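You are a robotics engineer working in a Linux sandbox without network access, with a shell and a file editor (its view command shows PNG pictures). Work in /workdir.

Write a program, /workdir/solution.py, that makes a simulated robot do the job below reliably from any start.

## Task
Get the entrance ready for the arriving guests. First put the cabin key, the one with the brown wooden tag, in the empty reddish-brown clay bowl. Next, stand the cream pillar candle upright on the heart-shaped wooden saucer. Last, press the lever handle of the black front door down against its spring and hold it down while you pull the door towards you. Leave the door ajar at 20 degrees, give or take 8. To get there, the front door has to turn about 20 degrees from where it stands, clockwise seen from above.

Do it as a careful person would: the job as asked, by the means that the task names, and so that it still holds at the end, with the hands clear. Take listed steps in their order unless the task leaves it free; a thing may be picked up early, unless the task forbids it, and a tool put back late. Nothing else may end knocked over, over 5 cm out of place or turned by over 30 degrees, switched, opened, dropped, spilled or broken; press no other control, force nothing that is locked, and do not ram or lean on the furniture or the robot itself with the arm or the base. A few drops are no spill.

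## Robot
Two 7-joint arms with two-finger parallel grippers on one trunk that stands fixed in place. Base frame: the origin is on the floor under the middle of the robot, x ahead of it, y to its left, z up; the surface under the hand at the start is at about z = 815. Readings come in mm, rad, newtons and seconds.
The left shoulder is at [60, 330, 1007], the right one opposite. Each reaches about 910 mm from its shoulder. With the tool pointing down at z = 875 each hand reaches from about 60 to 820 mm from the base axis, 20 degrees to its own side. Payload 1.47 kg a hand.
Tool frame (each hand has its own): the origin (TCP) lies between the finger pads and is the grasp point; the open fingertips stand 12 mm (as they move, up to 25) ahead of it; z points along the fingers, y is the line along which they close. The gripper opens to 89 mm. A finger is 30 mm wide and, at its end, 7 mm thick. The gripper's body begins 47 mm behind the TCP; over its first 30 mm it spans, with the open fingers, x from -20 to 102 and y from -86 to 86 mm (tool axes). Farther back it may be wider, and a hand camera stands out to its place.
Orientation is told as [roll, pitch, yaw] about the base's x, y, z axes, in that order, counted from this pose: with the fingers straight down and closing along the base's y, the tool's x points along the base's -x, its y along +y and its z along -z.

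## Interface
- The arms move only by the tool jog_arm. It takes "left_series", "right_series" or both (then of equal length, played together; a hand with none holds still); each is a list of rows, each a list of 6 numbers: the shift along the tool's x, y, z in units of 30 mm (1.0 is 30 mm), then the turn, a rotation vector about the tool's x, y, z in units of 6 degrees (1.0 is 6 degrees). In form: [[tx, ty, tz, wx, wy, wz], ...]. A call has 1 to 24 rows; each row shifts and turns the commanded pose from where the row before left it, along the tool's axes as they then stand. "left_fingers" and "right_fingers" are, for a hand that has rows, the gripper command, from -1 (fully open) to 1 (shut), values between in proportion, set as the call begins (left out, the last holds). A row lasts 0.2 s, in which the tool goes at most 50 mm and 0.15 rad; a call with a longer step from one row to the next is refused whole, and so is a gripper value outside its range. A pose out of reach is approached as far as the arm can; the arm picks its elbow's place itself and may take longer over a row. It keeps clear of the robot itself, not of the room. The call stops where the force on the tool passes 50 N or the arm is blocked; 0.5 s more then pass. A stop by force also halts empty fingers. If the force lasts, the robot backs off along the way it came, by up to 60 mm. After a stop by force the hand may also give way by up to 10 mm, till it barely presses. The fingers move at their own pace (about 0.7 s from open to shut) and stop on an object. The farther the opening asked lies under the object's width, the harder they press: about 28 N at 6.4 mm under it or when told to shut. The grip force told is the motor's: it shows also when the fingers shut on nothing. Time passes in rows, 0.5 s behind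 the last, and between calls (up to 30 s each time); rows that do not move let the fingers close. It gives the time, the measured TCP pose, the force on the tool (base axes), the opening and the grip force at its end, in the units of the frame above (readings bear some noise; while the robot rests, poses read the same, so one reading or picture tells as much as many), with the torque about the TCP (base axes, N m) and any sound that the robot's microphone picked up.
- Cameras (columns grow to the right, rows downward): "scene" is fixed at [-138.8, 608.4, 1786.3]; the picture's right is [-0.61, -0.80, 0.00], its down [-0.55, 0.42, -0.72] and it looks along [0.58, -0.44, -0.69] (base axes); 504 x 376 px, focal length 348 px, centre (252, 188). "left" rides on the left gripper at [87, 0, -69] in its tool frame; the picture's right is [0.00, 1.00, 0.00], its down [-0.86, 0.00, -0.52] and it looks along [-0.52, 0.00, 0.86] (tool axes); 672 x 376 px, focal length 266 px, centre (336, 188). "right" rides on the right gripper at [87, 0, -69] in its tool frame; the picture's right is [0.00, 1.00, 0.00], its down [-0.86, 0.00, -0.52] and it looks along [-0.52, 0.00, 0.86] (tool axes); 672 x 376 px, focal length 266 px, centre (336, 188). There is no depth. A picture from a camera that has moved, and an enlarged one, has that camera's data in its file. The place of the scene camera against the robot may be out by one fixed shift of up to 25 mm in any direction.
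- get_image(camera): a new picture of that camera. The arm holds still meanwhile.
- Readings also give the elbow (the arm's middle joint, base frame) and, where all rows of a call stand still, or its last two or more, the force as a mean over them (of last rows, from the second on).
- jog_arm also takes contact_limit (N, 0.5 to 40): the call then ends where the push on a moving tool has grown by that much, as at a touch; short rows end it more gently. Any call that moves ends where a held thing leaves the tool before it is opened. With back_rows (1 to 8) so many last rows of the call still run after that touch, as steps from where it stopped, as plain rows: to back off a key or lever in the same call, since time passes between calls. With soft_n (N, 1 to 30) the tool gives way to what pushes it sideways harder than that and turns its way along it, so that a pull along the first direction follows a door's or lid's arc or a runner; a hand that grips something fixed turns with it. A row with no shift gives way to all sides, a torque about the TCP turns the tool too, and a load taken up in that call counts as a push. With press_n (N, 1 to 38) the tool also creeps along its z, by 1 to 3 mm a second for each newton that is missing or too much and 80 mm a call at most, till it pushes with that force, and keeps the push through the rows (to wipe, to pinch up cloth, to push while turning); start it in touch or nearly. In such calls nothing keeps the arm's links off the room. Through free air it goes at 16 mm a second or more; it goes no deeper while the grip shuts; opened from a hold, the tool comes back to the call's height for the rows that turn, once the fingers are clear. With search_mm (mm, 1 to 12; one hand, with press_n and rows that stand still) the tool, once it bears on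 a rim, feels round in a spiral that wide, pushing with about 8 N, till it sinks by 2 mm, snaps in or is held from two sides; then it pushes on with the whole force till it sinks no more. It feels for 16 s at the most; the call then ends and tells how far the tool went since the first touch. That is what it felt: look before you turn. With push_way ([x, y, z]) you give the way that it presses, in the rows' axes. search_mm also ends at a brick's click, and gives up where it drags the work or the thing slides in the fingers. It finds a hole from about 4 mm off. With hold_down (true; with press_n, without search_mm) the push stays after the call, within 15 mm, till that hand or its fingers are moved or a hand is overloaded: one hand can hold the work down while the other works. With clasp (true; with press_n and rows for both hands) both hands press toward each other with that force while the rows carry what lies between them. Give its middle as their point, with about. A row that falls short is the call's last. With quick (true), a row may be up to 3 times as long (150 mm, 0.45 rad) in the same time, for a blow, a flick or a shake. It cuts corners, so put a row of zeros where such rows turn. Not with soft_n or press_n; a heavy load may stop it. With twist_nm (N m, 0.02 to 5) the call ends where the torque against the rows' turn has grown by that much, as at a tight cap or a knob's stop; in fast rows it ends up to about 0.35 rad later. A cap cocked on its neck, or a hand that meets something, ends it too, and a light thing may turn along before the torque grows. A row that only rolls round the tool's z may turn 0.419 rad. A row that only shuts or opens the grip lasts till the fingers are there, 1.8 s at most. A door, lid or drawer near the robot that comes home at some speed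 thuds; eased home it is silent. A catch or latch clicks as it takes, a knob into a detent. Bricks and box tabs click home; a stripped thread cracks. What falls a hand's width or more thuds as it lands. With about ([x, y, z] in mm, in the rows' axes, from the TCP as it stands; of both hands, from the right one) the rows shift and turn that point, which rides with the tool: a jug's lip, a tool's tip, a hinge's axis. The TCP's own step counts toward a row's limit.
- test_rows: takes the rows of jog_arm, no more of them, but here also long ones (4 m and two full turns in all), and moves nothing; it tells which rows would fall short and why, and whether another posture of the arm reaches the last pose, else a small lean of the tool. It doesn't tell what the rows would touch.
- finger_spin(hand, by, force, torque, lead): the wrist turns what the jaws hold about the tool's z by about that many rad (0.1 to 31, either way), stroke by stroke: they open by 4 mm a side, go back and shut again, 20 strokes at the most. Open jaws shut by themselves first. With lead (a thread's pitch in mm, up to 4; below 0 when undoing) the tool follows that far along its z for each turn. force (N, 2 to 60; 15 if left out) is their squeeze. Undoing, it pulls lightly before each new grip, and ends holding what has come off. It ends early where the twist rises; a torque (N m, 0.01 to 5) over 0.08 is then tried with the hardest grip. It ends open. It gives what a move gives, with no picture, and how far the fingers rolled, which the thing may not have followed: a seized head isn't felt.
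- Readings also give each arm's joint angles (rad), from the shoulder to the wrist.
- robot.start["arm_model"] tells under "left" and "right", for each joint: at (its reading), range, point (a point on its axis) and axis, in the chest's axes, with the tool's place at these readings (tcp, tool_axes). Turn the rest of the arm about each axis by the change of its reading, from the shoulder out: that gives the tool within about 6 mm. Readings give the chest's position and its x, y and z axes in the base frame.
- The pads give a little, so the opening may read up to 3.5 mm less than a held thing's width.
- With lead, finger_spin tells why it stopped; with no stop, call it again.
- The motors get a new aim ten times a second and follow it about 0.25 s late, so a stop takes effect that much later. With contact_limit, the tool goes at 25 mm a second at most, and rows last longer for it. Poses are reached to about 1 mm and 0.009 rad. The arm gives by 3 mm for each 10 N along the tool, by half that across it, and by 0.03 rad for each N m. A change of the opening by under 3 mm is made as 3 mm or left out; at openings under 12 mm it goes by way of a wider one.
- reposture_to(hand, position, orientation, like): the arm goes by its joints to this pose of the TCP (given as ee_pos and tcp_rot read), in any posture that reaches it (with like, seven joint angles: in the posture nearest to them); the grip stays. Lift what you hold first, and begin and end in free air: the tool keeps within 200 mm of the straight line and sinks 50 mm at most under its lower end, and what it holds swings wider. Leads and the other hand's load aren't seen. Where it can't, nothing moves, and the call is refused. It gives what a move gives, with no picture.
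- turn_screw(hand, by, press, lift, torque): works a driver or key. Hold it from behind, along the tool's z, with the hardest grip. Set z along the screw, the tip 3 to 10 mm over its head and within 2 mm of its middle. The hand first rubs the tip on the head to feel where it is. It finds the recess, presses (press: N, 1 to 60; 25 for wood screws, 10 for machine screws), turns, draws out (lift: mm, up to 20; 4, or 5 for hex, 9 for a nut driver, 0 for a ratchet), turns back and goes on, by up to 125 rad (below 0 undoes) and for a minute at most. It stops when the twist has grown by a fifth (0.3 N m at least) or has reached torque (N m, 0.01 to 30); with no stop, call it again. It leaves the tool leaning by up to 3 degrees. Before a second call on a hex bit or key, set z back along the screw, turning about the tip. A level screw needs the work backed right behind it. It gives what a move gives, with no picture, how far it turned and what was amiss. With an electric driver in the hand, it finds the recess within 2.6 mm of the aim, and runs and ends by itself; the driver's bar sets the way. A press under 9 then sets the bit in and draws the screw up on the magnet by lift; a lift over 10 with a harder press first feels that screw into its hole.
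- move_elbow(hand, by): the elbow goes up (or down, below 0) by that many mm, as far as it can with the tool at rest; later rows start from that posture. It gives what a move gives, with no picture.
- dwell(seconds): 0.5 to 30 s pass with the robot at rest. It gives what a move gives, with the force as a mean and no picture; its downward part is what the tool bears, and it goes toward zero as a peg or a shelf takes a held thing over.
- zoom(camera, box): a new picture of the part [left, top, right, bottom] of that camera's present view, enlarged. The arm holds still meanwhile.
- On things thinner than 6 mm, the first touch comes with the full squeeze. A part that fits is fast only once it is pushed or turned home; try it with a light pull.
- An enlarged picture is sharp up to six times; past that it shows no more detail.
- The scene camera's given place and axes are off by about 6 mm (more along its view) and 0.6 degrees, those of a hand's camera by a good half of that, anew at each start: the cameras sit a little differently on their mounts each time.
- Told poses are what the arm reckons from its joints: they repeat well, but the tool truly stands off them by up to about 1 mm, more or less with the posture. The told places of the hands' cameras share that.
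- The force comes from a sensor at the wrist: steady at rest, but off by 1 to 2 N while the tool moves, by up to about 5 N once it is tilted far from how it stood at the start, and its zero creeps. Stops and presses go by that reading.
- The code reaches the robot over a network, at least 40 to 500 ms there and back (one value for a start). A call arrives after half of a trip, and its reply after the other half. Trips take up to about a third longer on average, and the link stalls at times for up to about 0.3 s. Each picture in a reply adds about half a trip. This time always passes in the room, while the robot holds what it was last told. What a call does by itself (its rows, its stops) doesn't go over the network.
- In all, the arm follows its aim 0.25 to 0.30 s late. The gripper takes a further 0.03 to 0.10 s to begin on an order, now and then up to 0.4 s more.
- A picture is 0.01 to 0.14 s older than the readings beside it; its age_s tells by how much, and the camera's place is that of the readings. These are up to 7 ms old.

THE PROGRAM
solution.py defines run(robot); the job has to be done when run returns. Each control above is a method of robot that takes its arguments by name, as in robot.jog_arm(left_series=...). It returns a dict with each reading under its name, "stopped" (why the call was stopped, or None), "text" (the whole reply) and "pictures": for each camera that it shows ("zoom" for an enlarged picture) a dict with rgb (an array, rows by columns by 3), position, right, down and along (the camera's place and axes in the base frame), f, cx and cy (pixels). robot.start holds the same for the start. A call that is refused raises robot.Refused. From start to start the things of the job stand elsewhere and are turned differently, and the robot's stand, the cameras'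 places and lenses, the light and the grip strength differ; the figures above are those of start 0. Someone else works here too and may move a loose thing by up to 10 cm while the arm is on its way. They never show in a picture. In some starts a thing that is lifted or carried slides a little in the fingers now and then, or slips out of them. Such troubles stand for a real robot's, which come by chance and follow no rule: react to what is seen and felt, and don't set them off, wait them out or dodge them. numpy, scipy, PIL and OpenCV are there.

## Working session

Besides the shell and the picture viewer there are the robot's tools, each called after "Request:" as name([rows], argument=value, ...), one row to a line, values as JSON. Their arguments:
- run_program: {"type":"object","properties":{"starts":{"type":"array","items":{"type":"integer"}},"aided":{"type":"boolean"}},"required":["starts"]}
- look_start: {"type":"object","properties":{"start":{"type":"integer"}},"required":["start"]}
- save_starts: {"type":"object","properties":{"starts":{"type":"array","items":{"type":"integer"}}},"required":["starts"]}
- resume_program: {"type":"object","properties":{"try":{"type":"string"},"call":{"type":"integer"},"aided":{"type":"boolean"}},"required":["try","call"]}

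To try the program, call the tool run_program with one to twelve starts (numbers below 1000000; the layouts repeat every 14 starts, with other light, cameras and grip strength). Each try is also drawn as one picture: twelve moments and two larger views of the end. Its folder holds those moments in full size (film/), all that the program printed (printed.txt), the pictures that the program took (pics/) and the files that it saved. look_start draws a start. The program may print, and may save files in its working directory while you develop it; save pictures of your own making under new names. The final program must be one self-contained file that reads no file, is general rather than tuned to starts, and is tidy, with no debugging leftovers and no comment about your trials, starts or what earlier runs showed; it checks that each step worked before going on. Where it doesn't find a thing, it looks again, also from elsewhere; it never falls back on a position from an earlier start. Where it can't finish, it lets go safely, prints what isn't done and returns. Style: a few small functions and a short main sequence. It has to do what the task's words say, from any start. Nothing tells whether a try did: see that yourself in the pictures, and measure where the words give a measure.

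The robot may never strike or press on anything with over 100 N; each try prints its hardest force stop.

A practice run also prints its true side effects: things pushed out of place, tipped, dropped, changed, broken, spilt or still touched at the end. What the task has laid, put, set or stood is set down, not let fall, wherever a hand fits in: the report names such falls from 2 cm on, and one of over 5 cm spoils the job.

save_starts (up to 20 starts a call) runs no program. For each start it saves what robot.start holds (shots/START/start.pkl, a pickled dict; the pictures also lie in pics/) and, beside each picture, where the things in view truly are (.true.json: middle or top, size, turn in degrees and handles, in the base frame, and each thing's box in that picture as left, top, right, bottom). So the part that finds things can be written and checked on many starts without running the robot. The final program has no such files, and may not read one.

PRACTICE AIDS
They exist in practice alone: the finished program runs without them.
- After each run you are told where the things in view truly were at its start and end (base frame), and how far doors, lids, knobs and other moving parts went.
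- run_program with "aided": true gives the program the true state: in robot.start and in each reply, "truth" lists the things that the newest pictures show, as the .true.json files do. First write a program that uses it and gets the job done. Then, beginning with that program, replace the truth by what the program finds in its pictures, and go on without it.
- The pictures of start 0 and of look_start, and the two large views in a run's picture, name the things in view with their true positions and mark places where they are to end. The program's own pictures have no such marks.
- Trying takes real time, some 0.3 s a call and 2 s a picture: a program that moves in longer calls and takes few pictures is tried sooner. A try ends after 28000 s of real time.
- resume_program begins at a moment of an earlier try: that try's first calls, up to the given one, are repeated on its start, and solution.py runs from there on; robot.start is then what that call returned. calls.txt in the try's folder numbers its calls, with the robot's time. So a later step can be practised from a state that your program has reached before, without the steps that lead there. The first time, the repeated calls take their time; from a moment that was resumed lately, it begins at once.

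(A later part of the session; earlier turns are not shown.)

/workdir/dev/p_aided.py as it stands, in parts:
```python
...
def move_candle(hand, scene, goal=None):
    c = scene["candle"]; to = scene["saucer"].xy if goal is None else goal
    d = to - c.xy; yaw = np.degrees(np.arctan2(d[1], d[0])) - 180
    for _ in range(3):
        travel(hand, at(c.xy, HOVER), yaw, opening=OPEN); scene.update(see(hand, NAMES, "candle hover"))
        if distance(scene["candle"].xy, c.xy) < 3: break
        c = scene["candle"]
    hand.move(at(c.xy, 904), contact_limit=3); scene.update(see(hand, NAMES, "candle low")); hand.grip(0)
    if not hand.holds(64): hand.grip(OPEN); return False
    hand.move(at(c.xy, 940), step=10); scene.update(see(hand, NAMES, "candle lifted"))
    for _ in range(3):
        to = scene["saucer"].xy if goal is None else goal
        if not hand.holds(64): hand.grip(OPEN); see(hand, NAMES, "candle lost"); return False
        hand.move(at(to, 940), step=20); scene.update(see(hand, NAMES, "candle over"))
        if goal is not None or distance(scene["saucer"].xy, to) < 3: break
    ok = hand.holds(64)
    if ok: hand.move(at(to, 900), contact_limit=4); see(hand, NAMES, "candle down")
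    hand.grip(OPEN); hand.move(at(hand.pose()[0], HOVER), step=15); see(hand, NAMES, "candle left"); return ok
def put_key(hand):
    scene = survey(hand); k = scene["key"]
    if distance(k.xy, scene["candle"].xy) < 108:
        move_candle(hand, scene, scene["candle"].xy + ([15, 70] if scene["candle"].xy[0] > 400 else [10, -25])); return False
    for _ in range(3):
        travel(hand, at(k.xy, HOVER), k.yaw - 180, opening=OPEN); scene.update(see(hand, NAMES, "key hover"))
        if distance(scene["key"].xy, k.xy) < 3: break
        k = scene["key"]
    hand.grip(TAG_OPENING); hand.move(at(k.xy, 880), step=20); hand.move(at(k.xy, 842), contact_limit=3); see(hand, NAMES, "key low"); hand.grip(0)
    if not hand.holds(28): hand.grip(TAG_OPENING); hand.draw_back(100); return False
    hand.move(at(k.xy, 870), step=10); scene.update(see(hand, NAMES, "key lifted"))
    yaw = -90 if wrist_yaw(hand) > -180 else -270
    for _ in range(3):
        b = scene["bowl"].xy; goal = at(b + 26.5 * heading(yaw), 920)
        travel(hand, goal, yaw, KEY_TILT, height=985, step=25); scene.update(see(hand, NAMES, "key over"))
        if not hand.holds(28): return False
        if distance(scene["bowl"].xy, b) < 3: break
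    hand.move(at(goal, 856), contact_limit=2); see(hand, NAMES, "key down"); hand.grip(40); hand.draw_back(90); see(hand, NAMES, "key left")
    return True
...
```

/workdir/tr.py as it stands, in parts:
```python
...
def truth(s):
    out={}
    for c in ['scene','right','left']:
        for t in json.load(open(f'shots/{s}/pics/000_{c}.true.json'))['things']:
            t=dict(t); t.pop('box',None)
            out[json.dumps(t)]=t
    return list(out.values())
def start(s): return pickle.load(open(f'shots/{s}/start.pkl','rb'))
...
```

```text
51.4 [ 404. -244.  870.] w27.9 g27.4 F[ 0.   0.  -0.8]  <key ([375.0, -255.0, 850.0], -159.0, 0)>
58.5 [ 372. -441.  919.] w27.9 g27.7 F[ 0.1 -0.1 -0.4]  <key ([372.0, -405.0, 914.0], 90.0, 25)>
62.0 [ 371. -442.  866.] w27.9 g28.0 F[ 0.1  0.  -0.2] stopped in row 2 (right hand): the force on the tool changed by as much as was asked; the commanded pose now lies on the row's line, as far along as t <key ([371.0, -405.0, 861.0], 90.0, 25)> <bowl ([371.0, -418.0, 843.0], 95.0, 0)>
64.0 [ 371. -442.  866.] w40.1 g0.1 F[ 0.3 -0.3 -0.2]  <key ([372.0, -400.0, 854.0], 90.0, 29)> <bowl ([371.0, -418.0, 819.0], 95.0, None)>
66.2 [ 371. -480.  948.] w40.1 g0.2 F[ 0.2  0.  -0.4] 
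70.7 [ 371. -181. 1145.] w88.7 g0.1 F[ 0.   0.  -0.3] 
74.3 [ 511. -196.  965.] w88.7 g0.1 F[ 0.  -0.1 -0.3] 
77.7 [ 510. -197.  904.] w88.7 g0.1 F[ 0.2 -0.1  0.1]  <bowl ([371.0, -418.0, 843.0], 95.0, 0)>
79.7 [ 510. -197.  904.] w63.9 g27.6 F[ 0.5  0.1 -0.3]  <bowl ([371.0, -418.0, 819.0], 95.0, None)>
81.2 [ 510. -197.  940.] w63.9 g27.8 F[-0.1  0.1 -3. ]  <candle ([510.0, -197.0, 901.0], 131.0, 0)>
83.7 [422. -88. 940.] w63.9 g28.1 F[ 0.1 -0.4 -2.9]  <bowl ([371.0, -418.0, 843.0], 95.0, 0)> <candle ([422.0, -88.0, 901.0], 131.0, 0)>
86.1 [423. -88. 916.] w63.9 g27.7 F[-0.2 -0.2 -2.1] stopped in row 2 (right hand): the force on the tool changed by as much as was asked; the commanded pose now lies on the row's line, as far along as t <candle ([423.0, -88.0, 877.0], 131.0, 0)>
88.3 [424. -88. 916.] w88.7 g0.0 F[ 0.   0.1 -0.4]  <bowl ([371.0, -418.0, 819.0], 95.0, None)>
89.8 [422. -88. 965.] w88.7 g0.0 F[-0.4 -0.1 -0.3] 
93.0 [ 371. -180. 1145.] w88.7 g0.0 F[-0.1  0.   0. ]  <bowl ([371.0, -418.0, 843.0], 95.0, 0)>

start 9: the program ran to its end; ended at 113 s after 60 calls; force stops 0; side effects: none; picture: runs/006_start9/film.png
truly, at the start (base frame, mm): cabin key middle [430.0, -318.0, 822.0], turned 90.0 degrees; clay bowl top [480.0, -468.0, 819.0], turned 90.0 degrees; pillar candle middle [528.0, -322.0, 865.0], turned -153.0 degrees; heart saucer middle [533.0, -139.0, 821.0], turned 14.0 degrees; front door middle [772.0, 650.0, 999.0], turned to 0.0 degrees (shut 0.0, open 100.0); red wine bottle middle [670.0, -169.0, 1450.0], turned -94.0 degrees; red wine bottle middle [670.0, -80.0, 1450.0], turned -94.0 degrees; red wine bottle middle [671.0, -259.0, 1450.0], turned -102.0 degrees; clay bowl middle [480.0, -468.0, 843.0],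 turned 90.0 degrees
truly, at the end (base frame, mm): cabin key middle [482.0, -453.0, 854.0], turned 90.0 degrees; clay bowl top [480.0, -470.0, 819.0], turned 90.0 degrees; pillar candle middle [532.0, -138.0, 877.0], turned -158.0 degrees; heart saucer middle [533.0, -139.0, 821.0], turned 14.0 degrees; front door middle [772.0, 650.0, 999.0], turned to 0.0 degrees (shut 0.0, open 100.0); front door lever middle [772.0, 362.0, 1021.0], turned to -0.0 degrees (shut 0.0, open 40.0); red wine bottle middle [670.0, -169.0, 1450.0], turned -94.0 degrees; red wine bottle middle [671.0, -259.0, 1450.0], turned -102.0 degrees; red wine bottle middle [670.0, -80.0, 1450.0], turned -94.0 degrees; clay bowl middle [480.0, -470.0, 843.0], turned 90.0 degrees; red wine bottle middle [670.0, -350.0, 1450.0], turned -96.0 degrees
truly, parts that move: front door turns from 0 (shut) to 100 (open) degrees: 0 at the start, 0 to 0 on the way, 0 at the end; front door lever turns from 0 (shut) to 40 (open) degrees: -0 at the start, -0 to -0 on the way, -0 at the end
e ([497.0, -278.0, 865.0], -159.0, 0)>
22.3 [ 497. -278.  965.] w88.8 g0.2 F[0.4 0.1 0.4] 
26.3 [ 497. -278.  903.] w88.8 g0.1 F[ 0.1 -0.2  0.4] 
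29.1 [ 497. -278.  904.] w64.1 g27.5 F[ 0.3 -0.3  0.9] 
30.9 [ 496. -278.  940.] w64.1 g28.0 F[ 0.  0. -3.]  <candle ([497.0, -278.0, 901.0], -159.0, 0)>
33.0 [ 544. -252.  940.] w64.1 g27.9 F[ 0.3 -0.1 -3.1]  <candle ([544.0, -252.0, 902.0], -159.0, 0)>
36.5 [ 542. -252.  903.] w64.1 g27.8 F[-0.1 -0.3 -2. ] stopped in row 2 (right hand): the force on the tool changed by as much as was asked; the commanded pose now lies on the row's line, as far along as t <candle ([542.0, -252.0, 865.0], -159.0, 0)>
39.3 [ 542. -252.  903.] w88.8 g0.1 F[0.1 0.1 0.2] 
41.2 [ 542. -252.  965.] w88.8 g0.1 F[ 0.  -0.1 -0.3] 
46.8 [ 370. -180. 1145.] w88.8 g0.0 F[ 0.2 -0.2 -0.1] 
51.7 [ 429. -350.  964.] w88.8 g0.2 F[ 0.1 -0.2  0. ] 
54.5 [ 429. -349.  964.] w44.0 g0.1 F[0.3 0.1 0.3] 
56.4 [ 430. -349.  881.] w44.0 g0.1 F[ 0.  -0.1 -0.1] 
58.9 [ 429. -349.  842.] w44.0 g0.0 F[ 0.1 -0.3  0.3] 
61.5 [ 429. -349.  842.] w28.0 g28.0 F[0.1 0.  0.4] 
63.0 [ 430. -349.  870.] w28.0 g28.0 F[0.  0.  0.2]  <key ([430.0, -318.0, 850.0], 90.0, 0)>
68.8 [ 481. -494.  921.] w28.0 g27.4 F[ 0.3  0.2 -0.4]  <key ([482.0, -457.0, 916.0], 90.0, 24)>
72.9 [ 480. -495.  864.] w28.0 g28.4 F[ 0.2 -0.1 -0.3] stopped in row 2 (right hand): the force on the tool changed by as much as was asked; the commanded pose now lies on the row's line, as far along as t <key ([480.0, -458.0, 860.0], 90.0, 24)>
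75.4 [ 480. -494.  865.] w40.0 g0.1 F[ 0.2 -0.2 -0.1]  <key ([482.0, -453.0, 854.0], 90.0, 28)>
77.6 [ 480. -532.  946.] w40.0 g0.0 F[ 0.7 -0.1  0.1] 
82.5 [ 370. -180. 1145.] w88.8 g0.0 F[ 0.3 -0.2  0.2] 
87.9 [ 543. -252.  964.] w88.8 g0.0 F[0.3 0.  0.2] 
91.8 [ 543. -252.  904.] w88.8 g0.0 F[0.4 0.1 0.5] 
94.6 [ 543. -252.  904.] w64.1 g27.6 F[0.9 0.  0. ] 
96.3 [ 542. -252.  940.] w64.1 g27.8 F[ 0.3 -0.1 -2.8]  <candle ([542.0, -252.0, 900.0], -159.0, 0)>
99.0 [ 533. -139.  940.] w64.1 g27.7 F[ 0.5 -0.2 -3. ]  <candle ([533.0, -139.0, 901.0], -159.0, 0)>
102.0 [ 533. -139.  916.] w64.1 g28.4 F[ 0.2 -0.1 -2.2] stopped in row 2 (right hand): the force on the tool changed by as much as was asked; the commanded pose now lies on the row's line, as far along as t <candle ([533.0, -138.0, 877.0], -159.0, 0)>
104.7 [ 533. -139.  916.] w88.8 g0.0 F[0.  0.  0.1] 
106.4 [ 532. -139.  965.] w88.8 g0.2 F[0.7 0.2 0.1] 
111.8 [ 370. -181. 1145.] w88.8 g0.0 F[ 0.8 -0.2  0.2]

start 10: the program ran to its end; ended at 70 s after 45 calls; force stops 0; side effects: none; picture: runs/006_start10/film.png
truly, at the start (base frame, mm): cabin key middle [407.0, -264.0, 822.0], turned -170.0 degrees; clay bowl top [386.0, -381.0, 819.0], turned 170.0 degrees; pillar candle middle [369.0, -119.0, 865.0], turned 133.0 degrees; heart saucer middle [492.0, -122.0, 821.0], turned -93.0 degrees; front door middle [722.0, 650.0, 999.0], turned to 0.0 degrees (shut 0.0, open 100.0); red wine bottle middle [620.0, -80.0, 1450.0], turned -94.0 degrees; red wine bottle middle [620.0, -169.0, 1450.0], turned -94.0 degrees; red wine bottle middle [621.0, -260.0, 1450.0], turned -102.0 degrees; red wine bottle middle [620.0, -350.0, 1450.0], turned -96.0 degrees; clay bowl middle [386.0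, -381.0, 843.0], turned 170.0 degrees; front door lever middle [722.0, 362.0, 1021.0], turned to -0.0 degrees (shut 0.0, open 40.0)
truly, at the end (base frame, mm): cabin key middle [387.0, -367.0, 854.0], turned 89.0 degrees; clay bowl top [387.0, -384.0, 819.0], turned 171.0 degrees; pillar candle middle [491.0, -121.0, 877.0], turned 133.0 degrees; heart saucer middle [492.0, -121.0, 821.0], turned -93.0 degrees; front door middle [722.0, 650.0, 999.0], turned to 0.0 degrees (shut 0.0, open 100.0); front door lever middle [722.0, 362.0, 1021.0], turned to -0.0 degrees (shut 0.0, open 40.0); clay bowl middle [387.0, -384.0, 843.0], turned 171.0 degrees; red wine bottle middle [620.0, -169.0, 1450.0], turned -94.0 degrees; red wine bottle middle [621.0, -260.0, 1450.0], turned -102.0 degrees; red wine bottle middle [620.0, -80.0, 1450.0], turned -94.0 degrees; red wine bottle middle [620.0, -350.0, 1450.0], turned -96.0 degrees; wax firelighter middle [546.0, -371.0, 829.0], turned -89.0 degrees; wax firelighter middle [580.0, -371.0, 829.0], turned -91.0 degrees; wax firelighter middle [545.0, -415.0, 829.0], turned -91.0 degrees; wax firelighter middle [616.0, -370.0, 829.0], turned -92.0 degrees; wax firelighter middle [581.0, -414.0, 829.0], turned -89.0 degrees
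truly, parts that move: front door turns from 0 (shut) to 100 (open) degrees: 0 at the start, 0 to 0 on the way, 0 at the end; front door lever turns from 0 (shut) to 40 (open) degrees: -0 at the start, -0 to -0 on the way, -0 at the end
5.9 [-0.269 -0.88   0.33   2.391 -0.098  1.098  2.213] None
8.0 [ 399.  540. 1150.] w88.9 g0.0 F[0.2 0.9 0.2] 
9.7 [ 472.  430. 1040.] w88.9 g0.0 F[0.5 1.1 0.1] 
11.6 [ 370. -180. 1145.] w88.9 g0.1 F[0.2 0.  0.2] 
14.3 [ 436. -259.  965.] w88.9 g0.1 F[-0.1  0.  -0.1] 
16.4 [ 436. -259.  965.] w44.0 g0.0 F[0.  0.1 0.4] 
18.0 [ 438. -259.  880.] w44.0 g0.0 F[0.1 0.1 0.1] 
20.2 [ 438. -258.  842.] w44.0 g0.1 F[0.2 0.  0.1] 
21.9 [ 437. -259.  841.] w27.9 g28.0 F[-0.2 -0.1  0.2] 
23.1 [ 438. -259.  870.] w27.9 g28.4 F[-0.3 -0.4 -0.3]  <key ([407.0, -263.0, 851.0], -170.0, 0)>
29.4 [ 386. -408.  920.] w27.9 g27.7 F[-0.5  0.2 -0.6]  <key ([385.0, -371.0, 916.0], 90.0, 25)>
32.8 [ 386. -407.  863.] w27.9 g27.7 F[-0.3  0.2 -0.4] stopped in row 2 (right hand): the force on the tool changed by as much as was asked; the commanded pose now lies on the row's line, as far along as t <key ([386.0, -370.0, 859.0], 90.0, 25)> <bowl ([387.0, -384.0, 819.0], 171.0, None)>
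34.6 [ 386. -407.  863.] w40.0 g0.0 F[-0.4  0.3 -0.4]  <key ([387.0, -367.0, 854.0], 89.0, 28)>
36.5 [ 387. -445.  945.] w40.0 g0.0 F[-0.1  0.  -0.4] 
40.6 [ 368. -180. 1145.] w88.9 g0.1 F[-0.1 -0.2  0. ] 
48.1 [ 370. -119.  966.] w88.9 g0.1 F[-0.3 -0.1  0.3] 
51.3 [ 369. -118.  905.] w88.9 g0.1 F[0.2 0.  0.3] 
53.2 [ 369. -119.  905.] w63.1 g28.1 F[ 0.1 -0.3  0.4] 
54.6 [ 369. -120.  939.] w63.1 g27.9 F[ 0.1 -0.1 -2.8]  <candle ([369.0, -119.0, 900.0], 133.0, 0)>
56.8 [ 492. -121.  941.] w63.1 g27.7 F[ 0.  -0.1 -2.6]  <candle ([491.0, -120.0, 901.0], 133.0, 0)>
58.9 [ 491. -122.  917.] w63.1 g27.1 F[-0.2 -0.2 -2.1] stopped in row 2 (right hand): the force on the tool changed by as much as was asked; the commanded pose now lies on the row's line, as far along as t <candle ([491.0, -121.0, 877.0], 133.0, 0)>
60.8 [ 491. -122.  917.] w88.9 g0.1 F[-0.1  0.   0.4] 
62.2 [ 491. -122.  965.] w88.9 g0.1 F[-0.2  0.   0.1] 
69.7 [ 369. -180. 1144.] w88.9 g0.0 F[0.1 0.1 0.2]

start 11: the program ran to its end; ended at 107 s after 66 calls; force stops 0; side effects: table candle tipped; picture: runs/006_start11/film.png
truly, at the start (base frame, mm): cabin key middle [444.0, -126.0, 822.0], turned 166.0 degrees; clay bowl top [452.0, -381.0, 819.0], turned -88.0 degrees; pillar candle middle [495.0, -239.0, 865.0], turned 111.0 degrees; heart saucer middle [500.0, -3.0, 821.0], turned 11.0 degrees; front door middle [772.0, 750.0, 999.0], turned to 0.0 degrees (shut 0.0, open 100.0); red wine bottle middle [670.0, -70.0, 1450.0], turned -94.0 degrees; front door lever middle [772.0, 461.0, 1021.0], turned to -0.0 degrees (shut 0.0, open 40.0); red wine bottle middle [670.0, -160.0, 1450.0], turned -102.0 degrees; red wine bottle middle [670.0, 20.0, 1450.0], turned -94.0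 degrees; red wine bottle middle [670.0, -250.0, 1450.0], turned -96.0 degrees; clay bowl middle [452.0, -381.0, 843.0], turned -88.0 degrees
truly, at the end (base frame, mm): cabin key middle [453.0, -363.0, 854.0], turned 89.0 degrees; clay bowl top [452.0, -382.0, 819.0], turned -88.0 degrees; pillar candle middle [525.0, -246.0, 847.0], turned -171.0 degrees; heart saucer middle [500.0, -3.0, 821.0], turned 11.0 degrees; front door middle [772.0, 750.0, 999.0], turned to 0.0 degrees (shut 0.0, open 100.0); front door lever middle [772.0, 461.0, 1021.0], turned to -0.0 degrees (shut 0.0, open 40.0); clay bowl middle [452.0, -382.0, 843.0], turned -88.0 degrees; red wine bottle middle [670.0, -160.0, 1450.0], turned -102.0 degrees; wax firelighter middle [596.0, -316.0, 829.0], turned -89.0 degrees; red wine bottle middle [670.0, -250.0, 1450.0], turned -96.0 degrees; red wine bottle middle [670.0, -70.0, 1450.0], turned -94.0 degrees; wax firelighter middle [595.0, -361.0, 829.0], turned -91.0 degrees; wax firelighter middle [630.0, -316.0, 829.0], turned -91.0 degrees; white wine bottle middle [670.0, -360.0, 1450.0], turned -85.0 degrees; wax firelighter middle [631.0, -360.0, 829.0], turned -89.0 degrees; wax firelighter middle [596.0, -405.0, 829.0], turned -89.0 degrees
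truly, parts that move: front door turns from 0 (shut) to 100 (open) degrees: 0 at the start, 0 to 0 on the way, 0 at the end; front door lever turns from 0 (shut) to 40 (open) degrees: -0 at the start, -0 to -0 on the way, -0 at the end
28.0 F[ 0.3  0.2 -3. ]  <candle ([494.0, -240.0, 900.0], 111.0, 0)>
20.4 [ 510. -168.  941.] w64.0 g27.9 F[ 0.4  0.2 -2.9]  <candle ([510.0, -168.0, 901.0], 111.0, 0)>
22.5 [ 510. -170.  918.] w64.0 g27.8 F[ 0.  -0.1 -2.3] stopped in row 2 (right hand): the force on the tool changed by as much as was asked; the commanded pose now lies on the row's line, as far along as t <candle ([510.0, -170.0, 879.0], 111.0, 0)>
24.3 [ 510. -170.  918.] w88.7 g0.0 F[ 0.2 -0.1 -0.4]  <candle ([524.0, -246.0, 847.0], -171.0, 90)>
25.7 [ 511. -169.  965.] w88.7 g0.1 F[ 0.   0.3 -0.4] 
30.3 [ 370. -180. 1145.] w88.7 g0.1 F[ 0.4  0.1 -0.2] 
33.3 [ 475. -133.  965.] w88.7 g0.1 F[ 0.3  0.4 -0.3] 
35.3 [ 475. -133.  965.] w43.5 g0.0 F[ 0.2  0.5 -0.3] 
36.9 [ 474. -133.  880.] w43.5 g0.1 F[ 0.2 -0.1 -0.1] 
39.0 [ 474. -133.  842.] w43.5 g0.1 F[0.4 0.3 0.2] 
41.0 [ 474. -133.  842.] w27.9 g27.3 F[0.3 0.2 0.1] 
42.2 [ 474. -133.  870.] w27.9 g27.4 F[ 0.2  0.2 -0.8]  <key ([444.0, -126.0, 850.0], 167.0, 0)>
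47.2 [ 452. -408.  919.] w27.9 g27.6 F[-0.3  0.3 -0.3]  <key ([452.0, -372.0, 914.0], 90.0, 26)>
50.5 [ 452. -408.  866.] w27.9 g28.3 F[-0.2  0.1 -0.2] stopped in row 2 (right hand): the force on the tool changed by as much as was asked; the commanded pose now lies on the row's line, as far along as t <key ([452.0, -371.0, 861.0], 90.0, 26)>
52.3 [ 452. -408.  866.] w40.1 g0.0 F[-0.3  0.2  0. ]  <key ([453.0, -363.0, 854.0], 89.0, 29)>
54.1 [ 452. -446.  948.] w40.1 g0.1 F[-0.3  0.1 -0.3] 
58.3 [ 370. -179. 1144.] w88.7 g0.0 F[ 0.3  0.4 -0.1] 
62.9 [ 525. -246.  965.] w88.7 g0.1 F[ 0.1  0.3 -0.1] 
66.1 [ 524. -246.  904.] w88.7 g0.2 F[0.4 0.3 0.1] 
68.3 [ 524. -246.  904.] w0.0 g22.9 F[0.4 0.4 0.1]  <candle ([520.0, -247.0, 847.0], -171.0, 90)>
70.5 [ 524. -246.  904.] w88.7 g0.1 F[0.3 0.3 0.1] 
74.5 [ 369. -180. 1145.] w88.7 g0.1 F[ 0.4  0.2 -0.2] 
78.9 [ 518. -247.  964.] w88.7 g0.1 F[ 0.4  0.3 -0.3] 
82.2 [ 518. -247.  904.] w88.7 g0.1 F[ 0.2  0.3 -0.4] 
84.3 [ 518. -247.  904.] w0.0 g19.4 F[ 0.3  0.4 -0.3] 
86.4 [ 518. -247.  904.] w88.7 g0.0 F[ 0.3  0.4 -0.4] 
90.6 [ 370. -180. 1145.] w88.7 g0.0 F[ 0.6  0.3 -0.9] 
95.0 [ 518. -247.  964.] w88.7 g0.0 F[ 0.2  0.6 -0.1] 
98.2 [ 519. -247.  904.] w88.7 g0.1 F[ 0.3  0.5 -0.1] 
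100.4 [ 519. -247.  905.] w0.0 g22.4 F[ 0.3  0.6 -0.1]  <candle ([528.0, -246.0, 847.0], -171.0, 90)>
102.4 [ 519. -247.  905.] w88.7 g0.0 F[ 0.4  0.5 -0.2]  <candle ([525.0, -246.0, 847.0], -171.0, 90)>
106.6 [ 369. -180. 1144.] w88.7 g0.0 F[0.3 0.2 0. ]

start 12: the program ran to its end; ended at 120 s after 61 calls; force stops 0; side effects: none; picture: runs/006_start12/film.png
truly, at the start (base frame, mm): cabin key middle [365.0, -118.0, 822.0], turned -117.0 degrees; clay bowl top [430.0, -395.0, 819.0], turned 90.0 degrees; pillar candle middle [403.0, -251.0, 865.0], turned -89.0 degrees; heart saucer middle [468.0, -46.0, 821.0], turned -91.0 degrees; front door middle [722.0, 700.0, 999.0], turned to 0.0 degrees (shut 0.0, open 100.0); red wine bottle middle [620.0, -120.0, 1450.0], turned -94.0 degrees; red wine bottle middle [620.0, -30.0, 1450.0], turned -94.0 degrees; red wine bottle middle [620.0, -210.0, 1450.0], turned -102.0 degrees; red wine bottle middle [620.0, -300.0, 1450.0], turned -96.0 degrees; clay bowl middle [430.0, -395.0, 843.0], turned 90.0 degrees; wax firelighter middle [546.0, -340.0, 829.0], turned -89.0 degrees; wax firelighter middle [580.0, -340.0, 829.0], turned -91.0 degrees; front door lever middle [722.0, 411.0, 1021.0], turned to -0.0 degrees (shut 0.0, open 40.0)
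truly, at the end (base frame, mm): cabin key middle [428.0, -415.0, 854.0], turned -89.0 degrees; clay bowl top [430.0, -395.0, 819.0], turned 90.0 degrees; pillar candle middle [469.0, -46.0, 877.0], turned -89.0 degrees; heart saucer middle [468.0, -46.0, 821.0], turned -91.0 degrees; front door middle [722.0, 700.0, 999.0], turned to 0.0 degrees (shut 0.0, open 100.0); front door lever middle [722.0, 411.0, 1021.0], turned to -0.0 degrees (shut 0.0, open 40.0); red wine bottle middle [620.0, -210.0, 1450.0], turned -102.0 degrees; red wine bottle middle [620.0, -120.0, 1450.0], turned -94.0 degrees; clay bowl middle [430.0, -395.0, 843.0], turned 90.0 degrees; red wine bottle middle [620.0, -300.0, 1450.0], turned -96.0 degrees; wax firelighter middle [546.0, -340.0, 829.0], turned -89.0 degrees; red wine bottle middle [620.0, -30.0, 1450.0], turned -94.0 degrees; wax firelighter middle [580.0, -340.0, 829.0], turned -91.0 degrees; wax firelighter middle [545.0, -385.0, 829.0], turned -91.0 degrees; wax firelighter middle [616.0, -339.0, 829.0], turned -92.0 degrees; wax firelighter middle [581.0, -384.0, 829.0], turned -89.0 degrees
truly, parts that move: front door turns from 0 (shut) to 100 (open) degrees: 0 at the start, 0 to 0 on the way, 0 at the end; front door lever turns from 0 (shut) to 40 (open) degrees: -0 at the start, -0 to -0 on the way, -0 at the end
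71.  429. 1040.] w88.9 g0.0 F[0.1 0.  0.2] 
11.9 [ 370. -180. 1145.] w88.9 g0.0 F[-0.2  0.1  0. ] 
23.7 [379. -91. 965.] w88.9 g0.1 F[ 0.1 -0.1  0. ] 
25.8 [379. -91. 965.] w44.5 g0.1 F[ 0.2 -0.2  0.2] 
27.6 [379. -91. 880.] w44.5 g0.0 F[-0.2 -0.2 -0.1]  <key ([369.0, -60.0, 822.0], -118.0, 0)>
30.1 [379. -90. 843.] w44.5 g0.1 F[-0.1  0.   0.8] stopped in row 2 (right hand): the force on the tool changed by as much as was asked; the commanded pose now lies on the row's line, as far along as t <key ([371.0, -36.0, 822.0], -117.0, 1)>
32.1 [380. -90. 844.] w0.0 g22.4 F[0.1 0.7 1.6]  <key ([392.0, -48.0, 822.0], -118.0, 1)>
34.0 [379. -90. 844.] w44.1 g0.4 F[-0.1  0.1  0.5]  <key ([372.0, -37.0, 822.0], -118.0, 0)>
36.0 [380. -90. 943.] w44.1 g0.1 F[-0.2  0.1 -0.1] 
47.9 [ 371. -181. 1145.] w88.9 g0.1 F[-0.1  0.2 -0.1] 
59.8 [386. -11. 965.] w88.9 g0.1 F[ 0.  -0.2  0.1] 
61.8 [386. -11. 965.] w44.1 g0.0 F[-0.1  0.   0.2] 
63.4 [386.  -9. 880.] w44.1 g0.1 F[-0.1 -0.2  0.2] 
65.5 [386. -10. 842.] w44.1 g0.1 F[-0.1  0.   0.1] 
67.5 [386. -10. 842.] w28.1 g28.1 F[-0.1 -0.2  0. ] 
68.8 [387.  -9. 870.] w28.1 g27.2 F[ 0.2 -0.2 -0.5]  <key ([372.0, -37.0, 850.0], -118.0, 0)>
77.2 [ 430. -369.  920.] w28.1 g27.7 F[ 0.7  0.1 -0.2]  <key ([430.0, -408.0, 909.0], -90.0, 20)>
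80.4 [ 431. -369.  870.] w28.1 g28.5 F[0.3 0.4 0.4] stopped in row 2 (right hand): the force on the tool changed by as much as was asked; the commanded pose now lies on the row's line, as far along as t <key ([431.0, -407.0, 859.0], -90.0, 20)>
82.2 [ 431. -369.  870.] w39.9 g0.1 F[0.7 0.  0.2]  <key ([428.0, -415.0, 854.0], -89.0, 29)>
84.0 [ 430. -330.  951.] w39.9 g0.0 F[ 0.5 -0.1 -0.1] 
94.5 [ 371. -180. 1146.] w88.9 g0.1 F[0.1 0.  0.2] 
99.2 [ 403. -251.  965.] w88.9 g0.2 F[-0.2  0.1  0.1] 
102.4 [ 403. -250.  905.] w88.9 g0.0 F[0.1 0.  0.2] 
104.4 [ 403. -251.  905.] w63.8 g28.0 F[ 0.5 -0.1  0.3] 
105.9 [ 403. -251.  940.] w63.8 g27.8 F[-0.1  0.1 -3.2]  <candle ([403.0, -252.0, 900.0], -89.0, 0)>
109.1 [468. -45. 941.] w63.8 g28.4 F[-0.1 -0.1 -3.2]  <candle ([468.0, -46.0, 901.0], -89.0, 0)>
111.2 [468. -46. 917.] w63.8 g28.1 F[ 0.1 -0.2 -2.1] stopped in row 2 (right hand): the force on the tool changed by as much as was asked; the commanded pose now lies on the row's line, as far along as t <candle ([469.0, -46.0, 877.0], -89.0, 0)>
113.2 [468. -46. 917.] w88.9 g0.0 F[-0.2  0.   0.2] 
114.7 [467. -47. 964.] w88.9 g0.0 F[-0.1  0.1 -0.1] 
119.4 [ 371. -179. 1146.] w88.9 g0.1 F[ 0.2  0.2 -0.5]
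```

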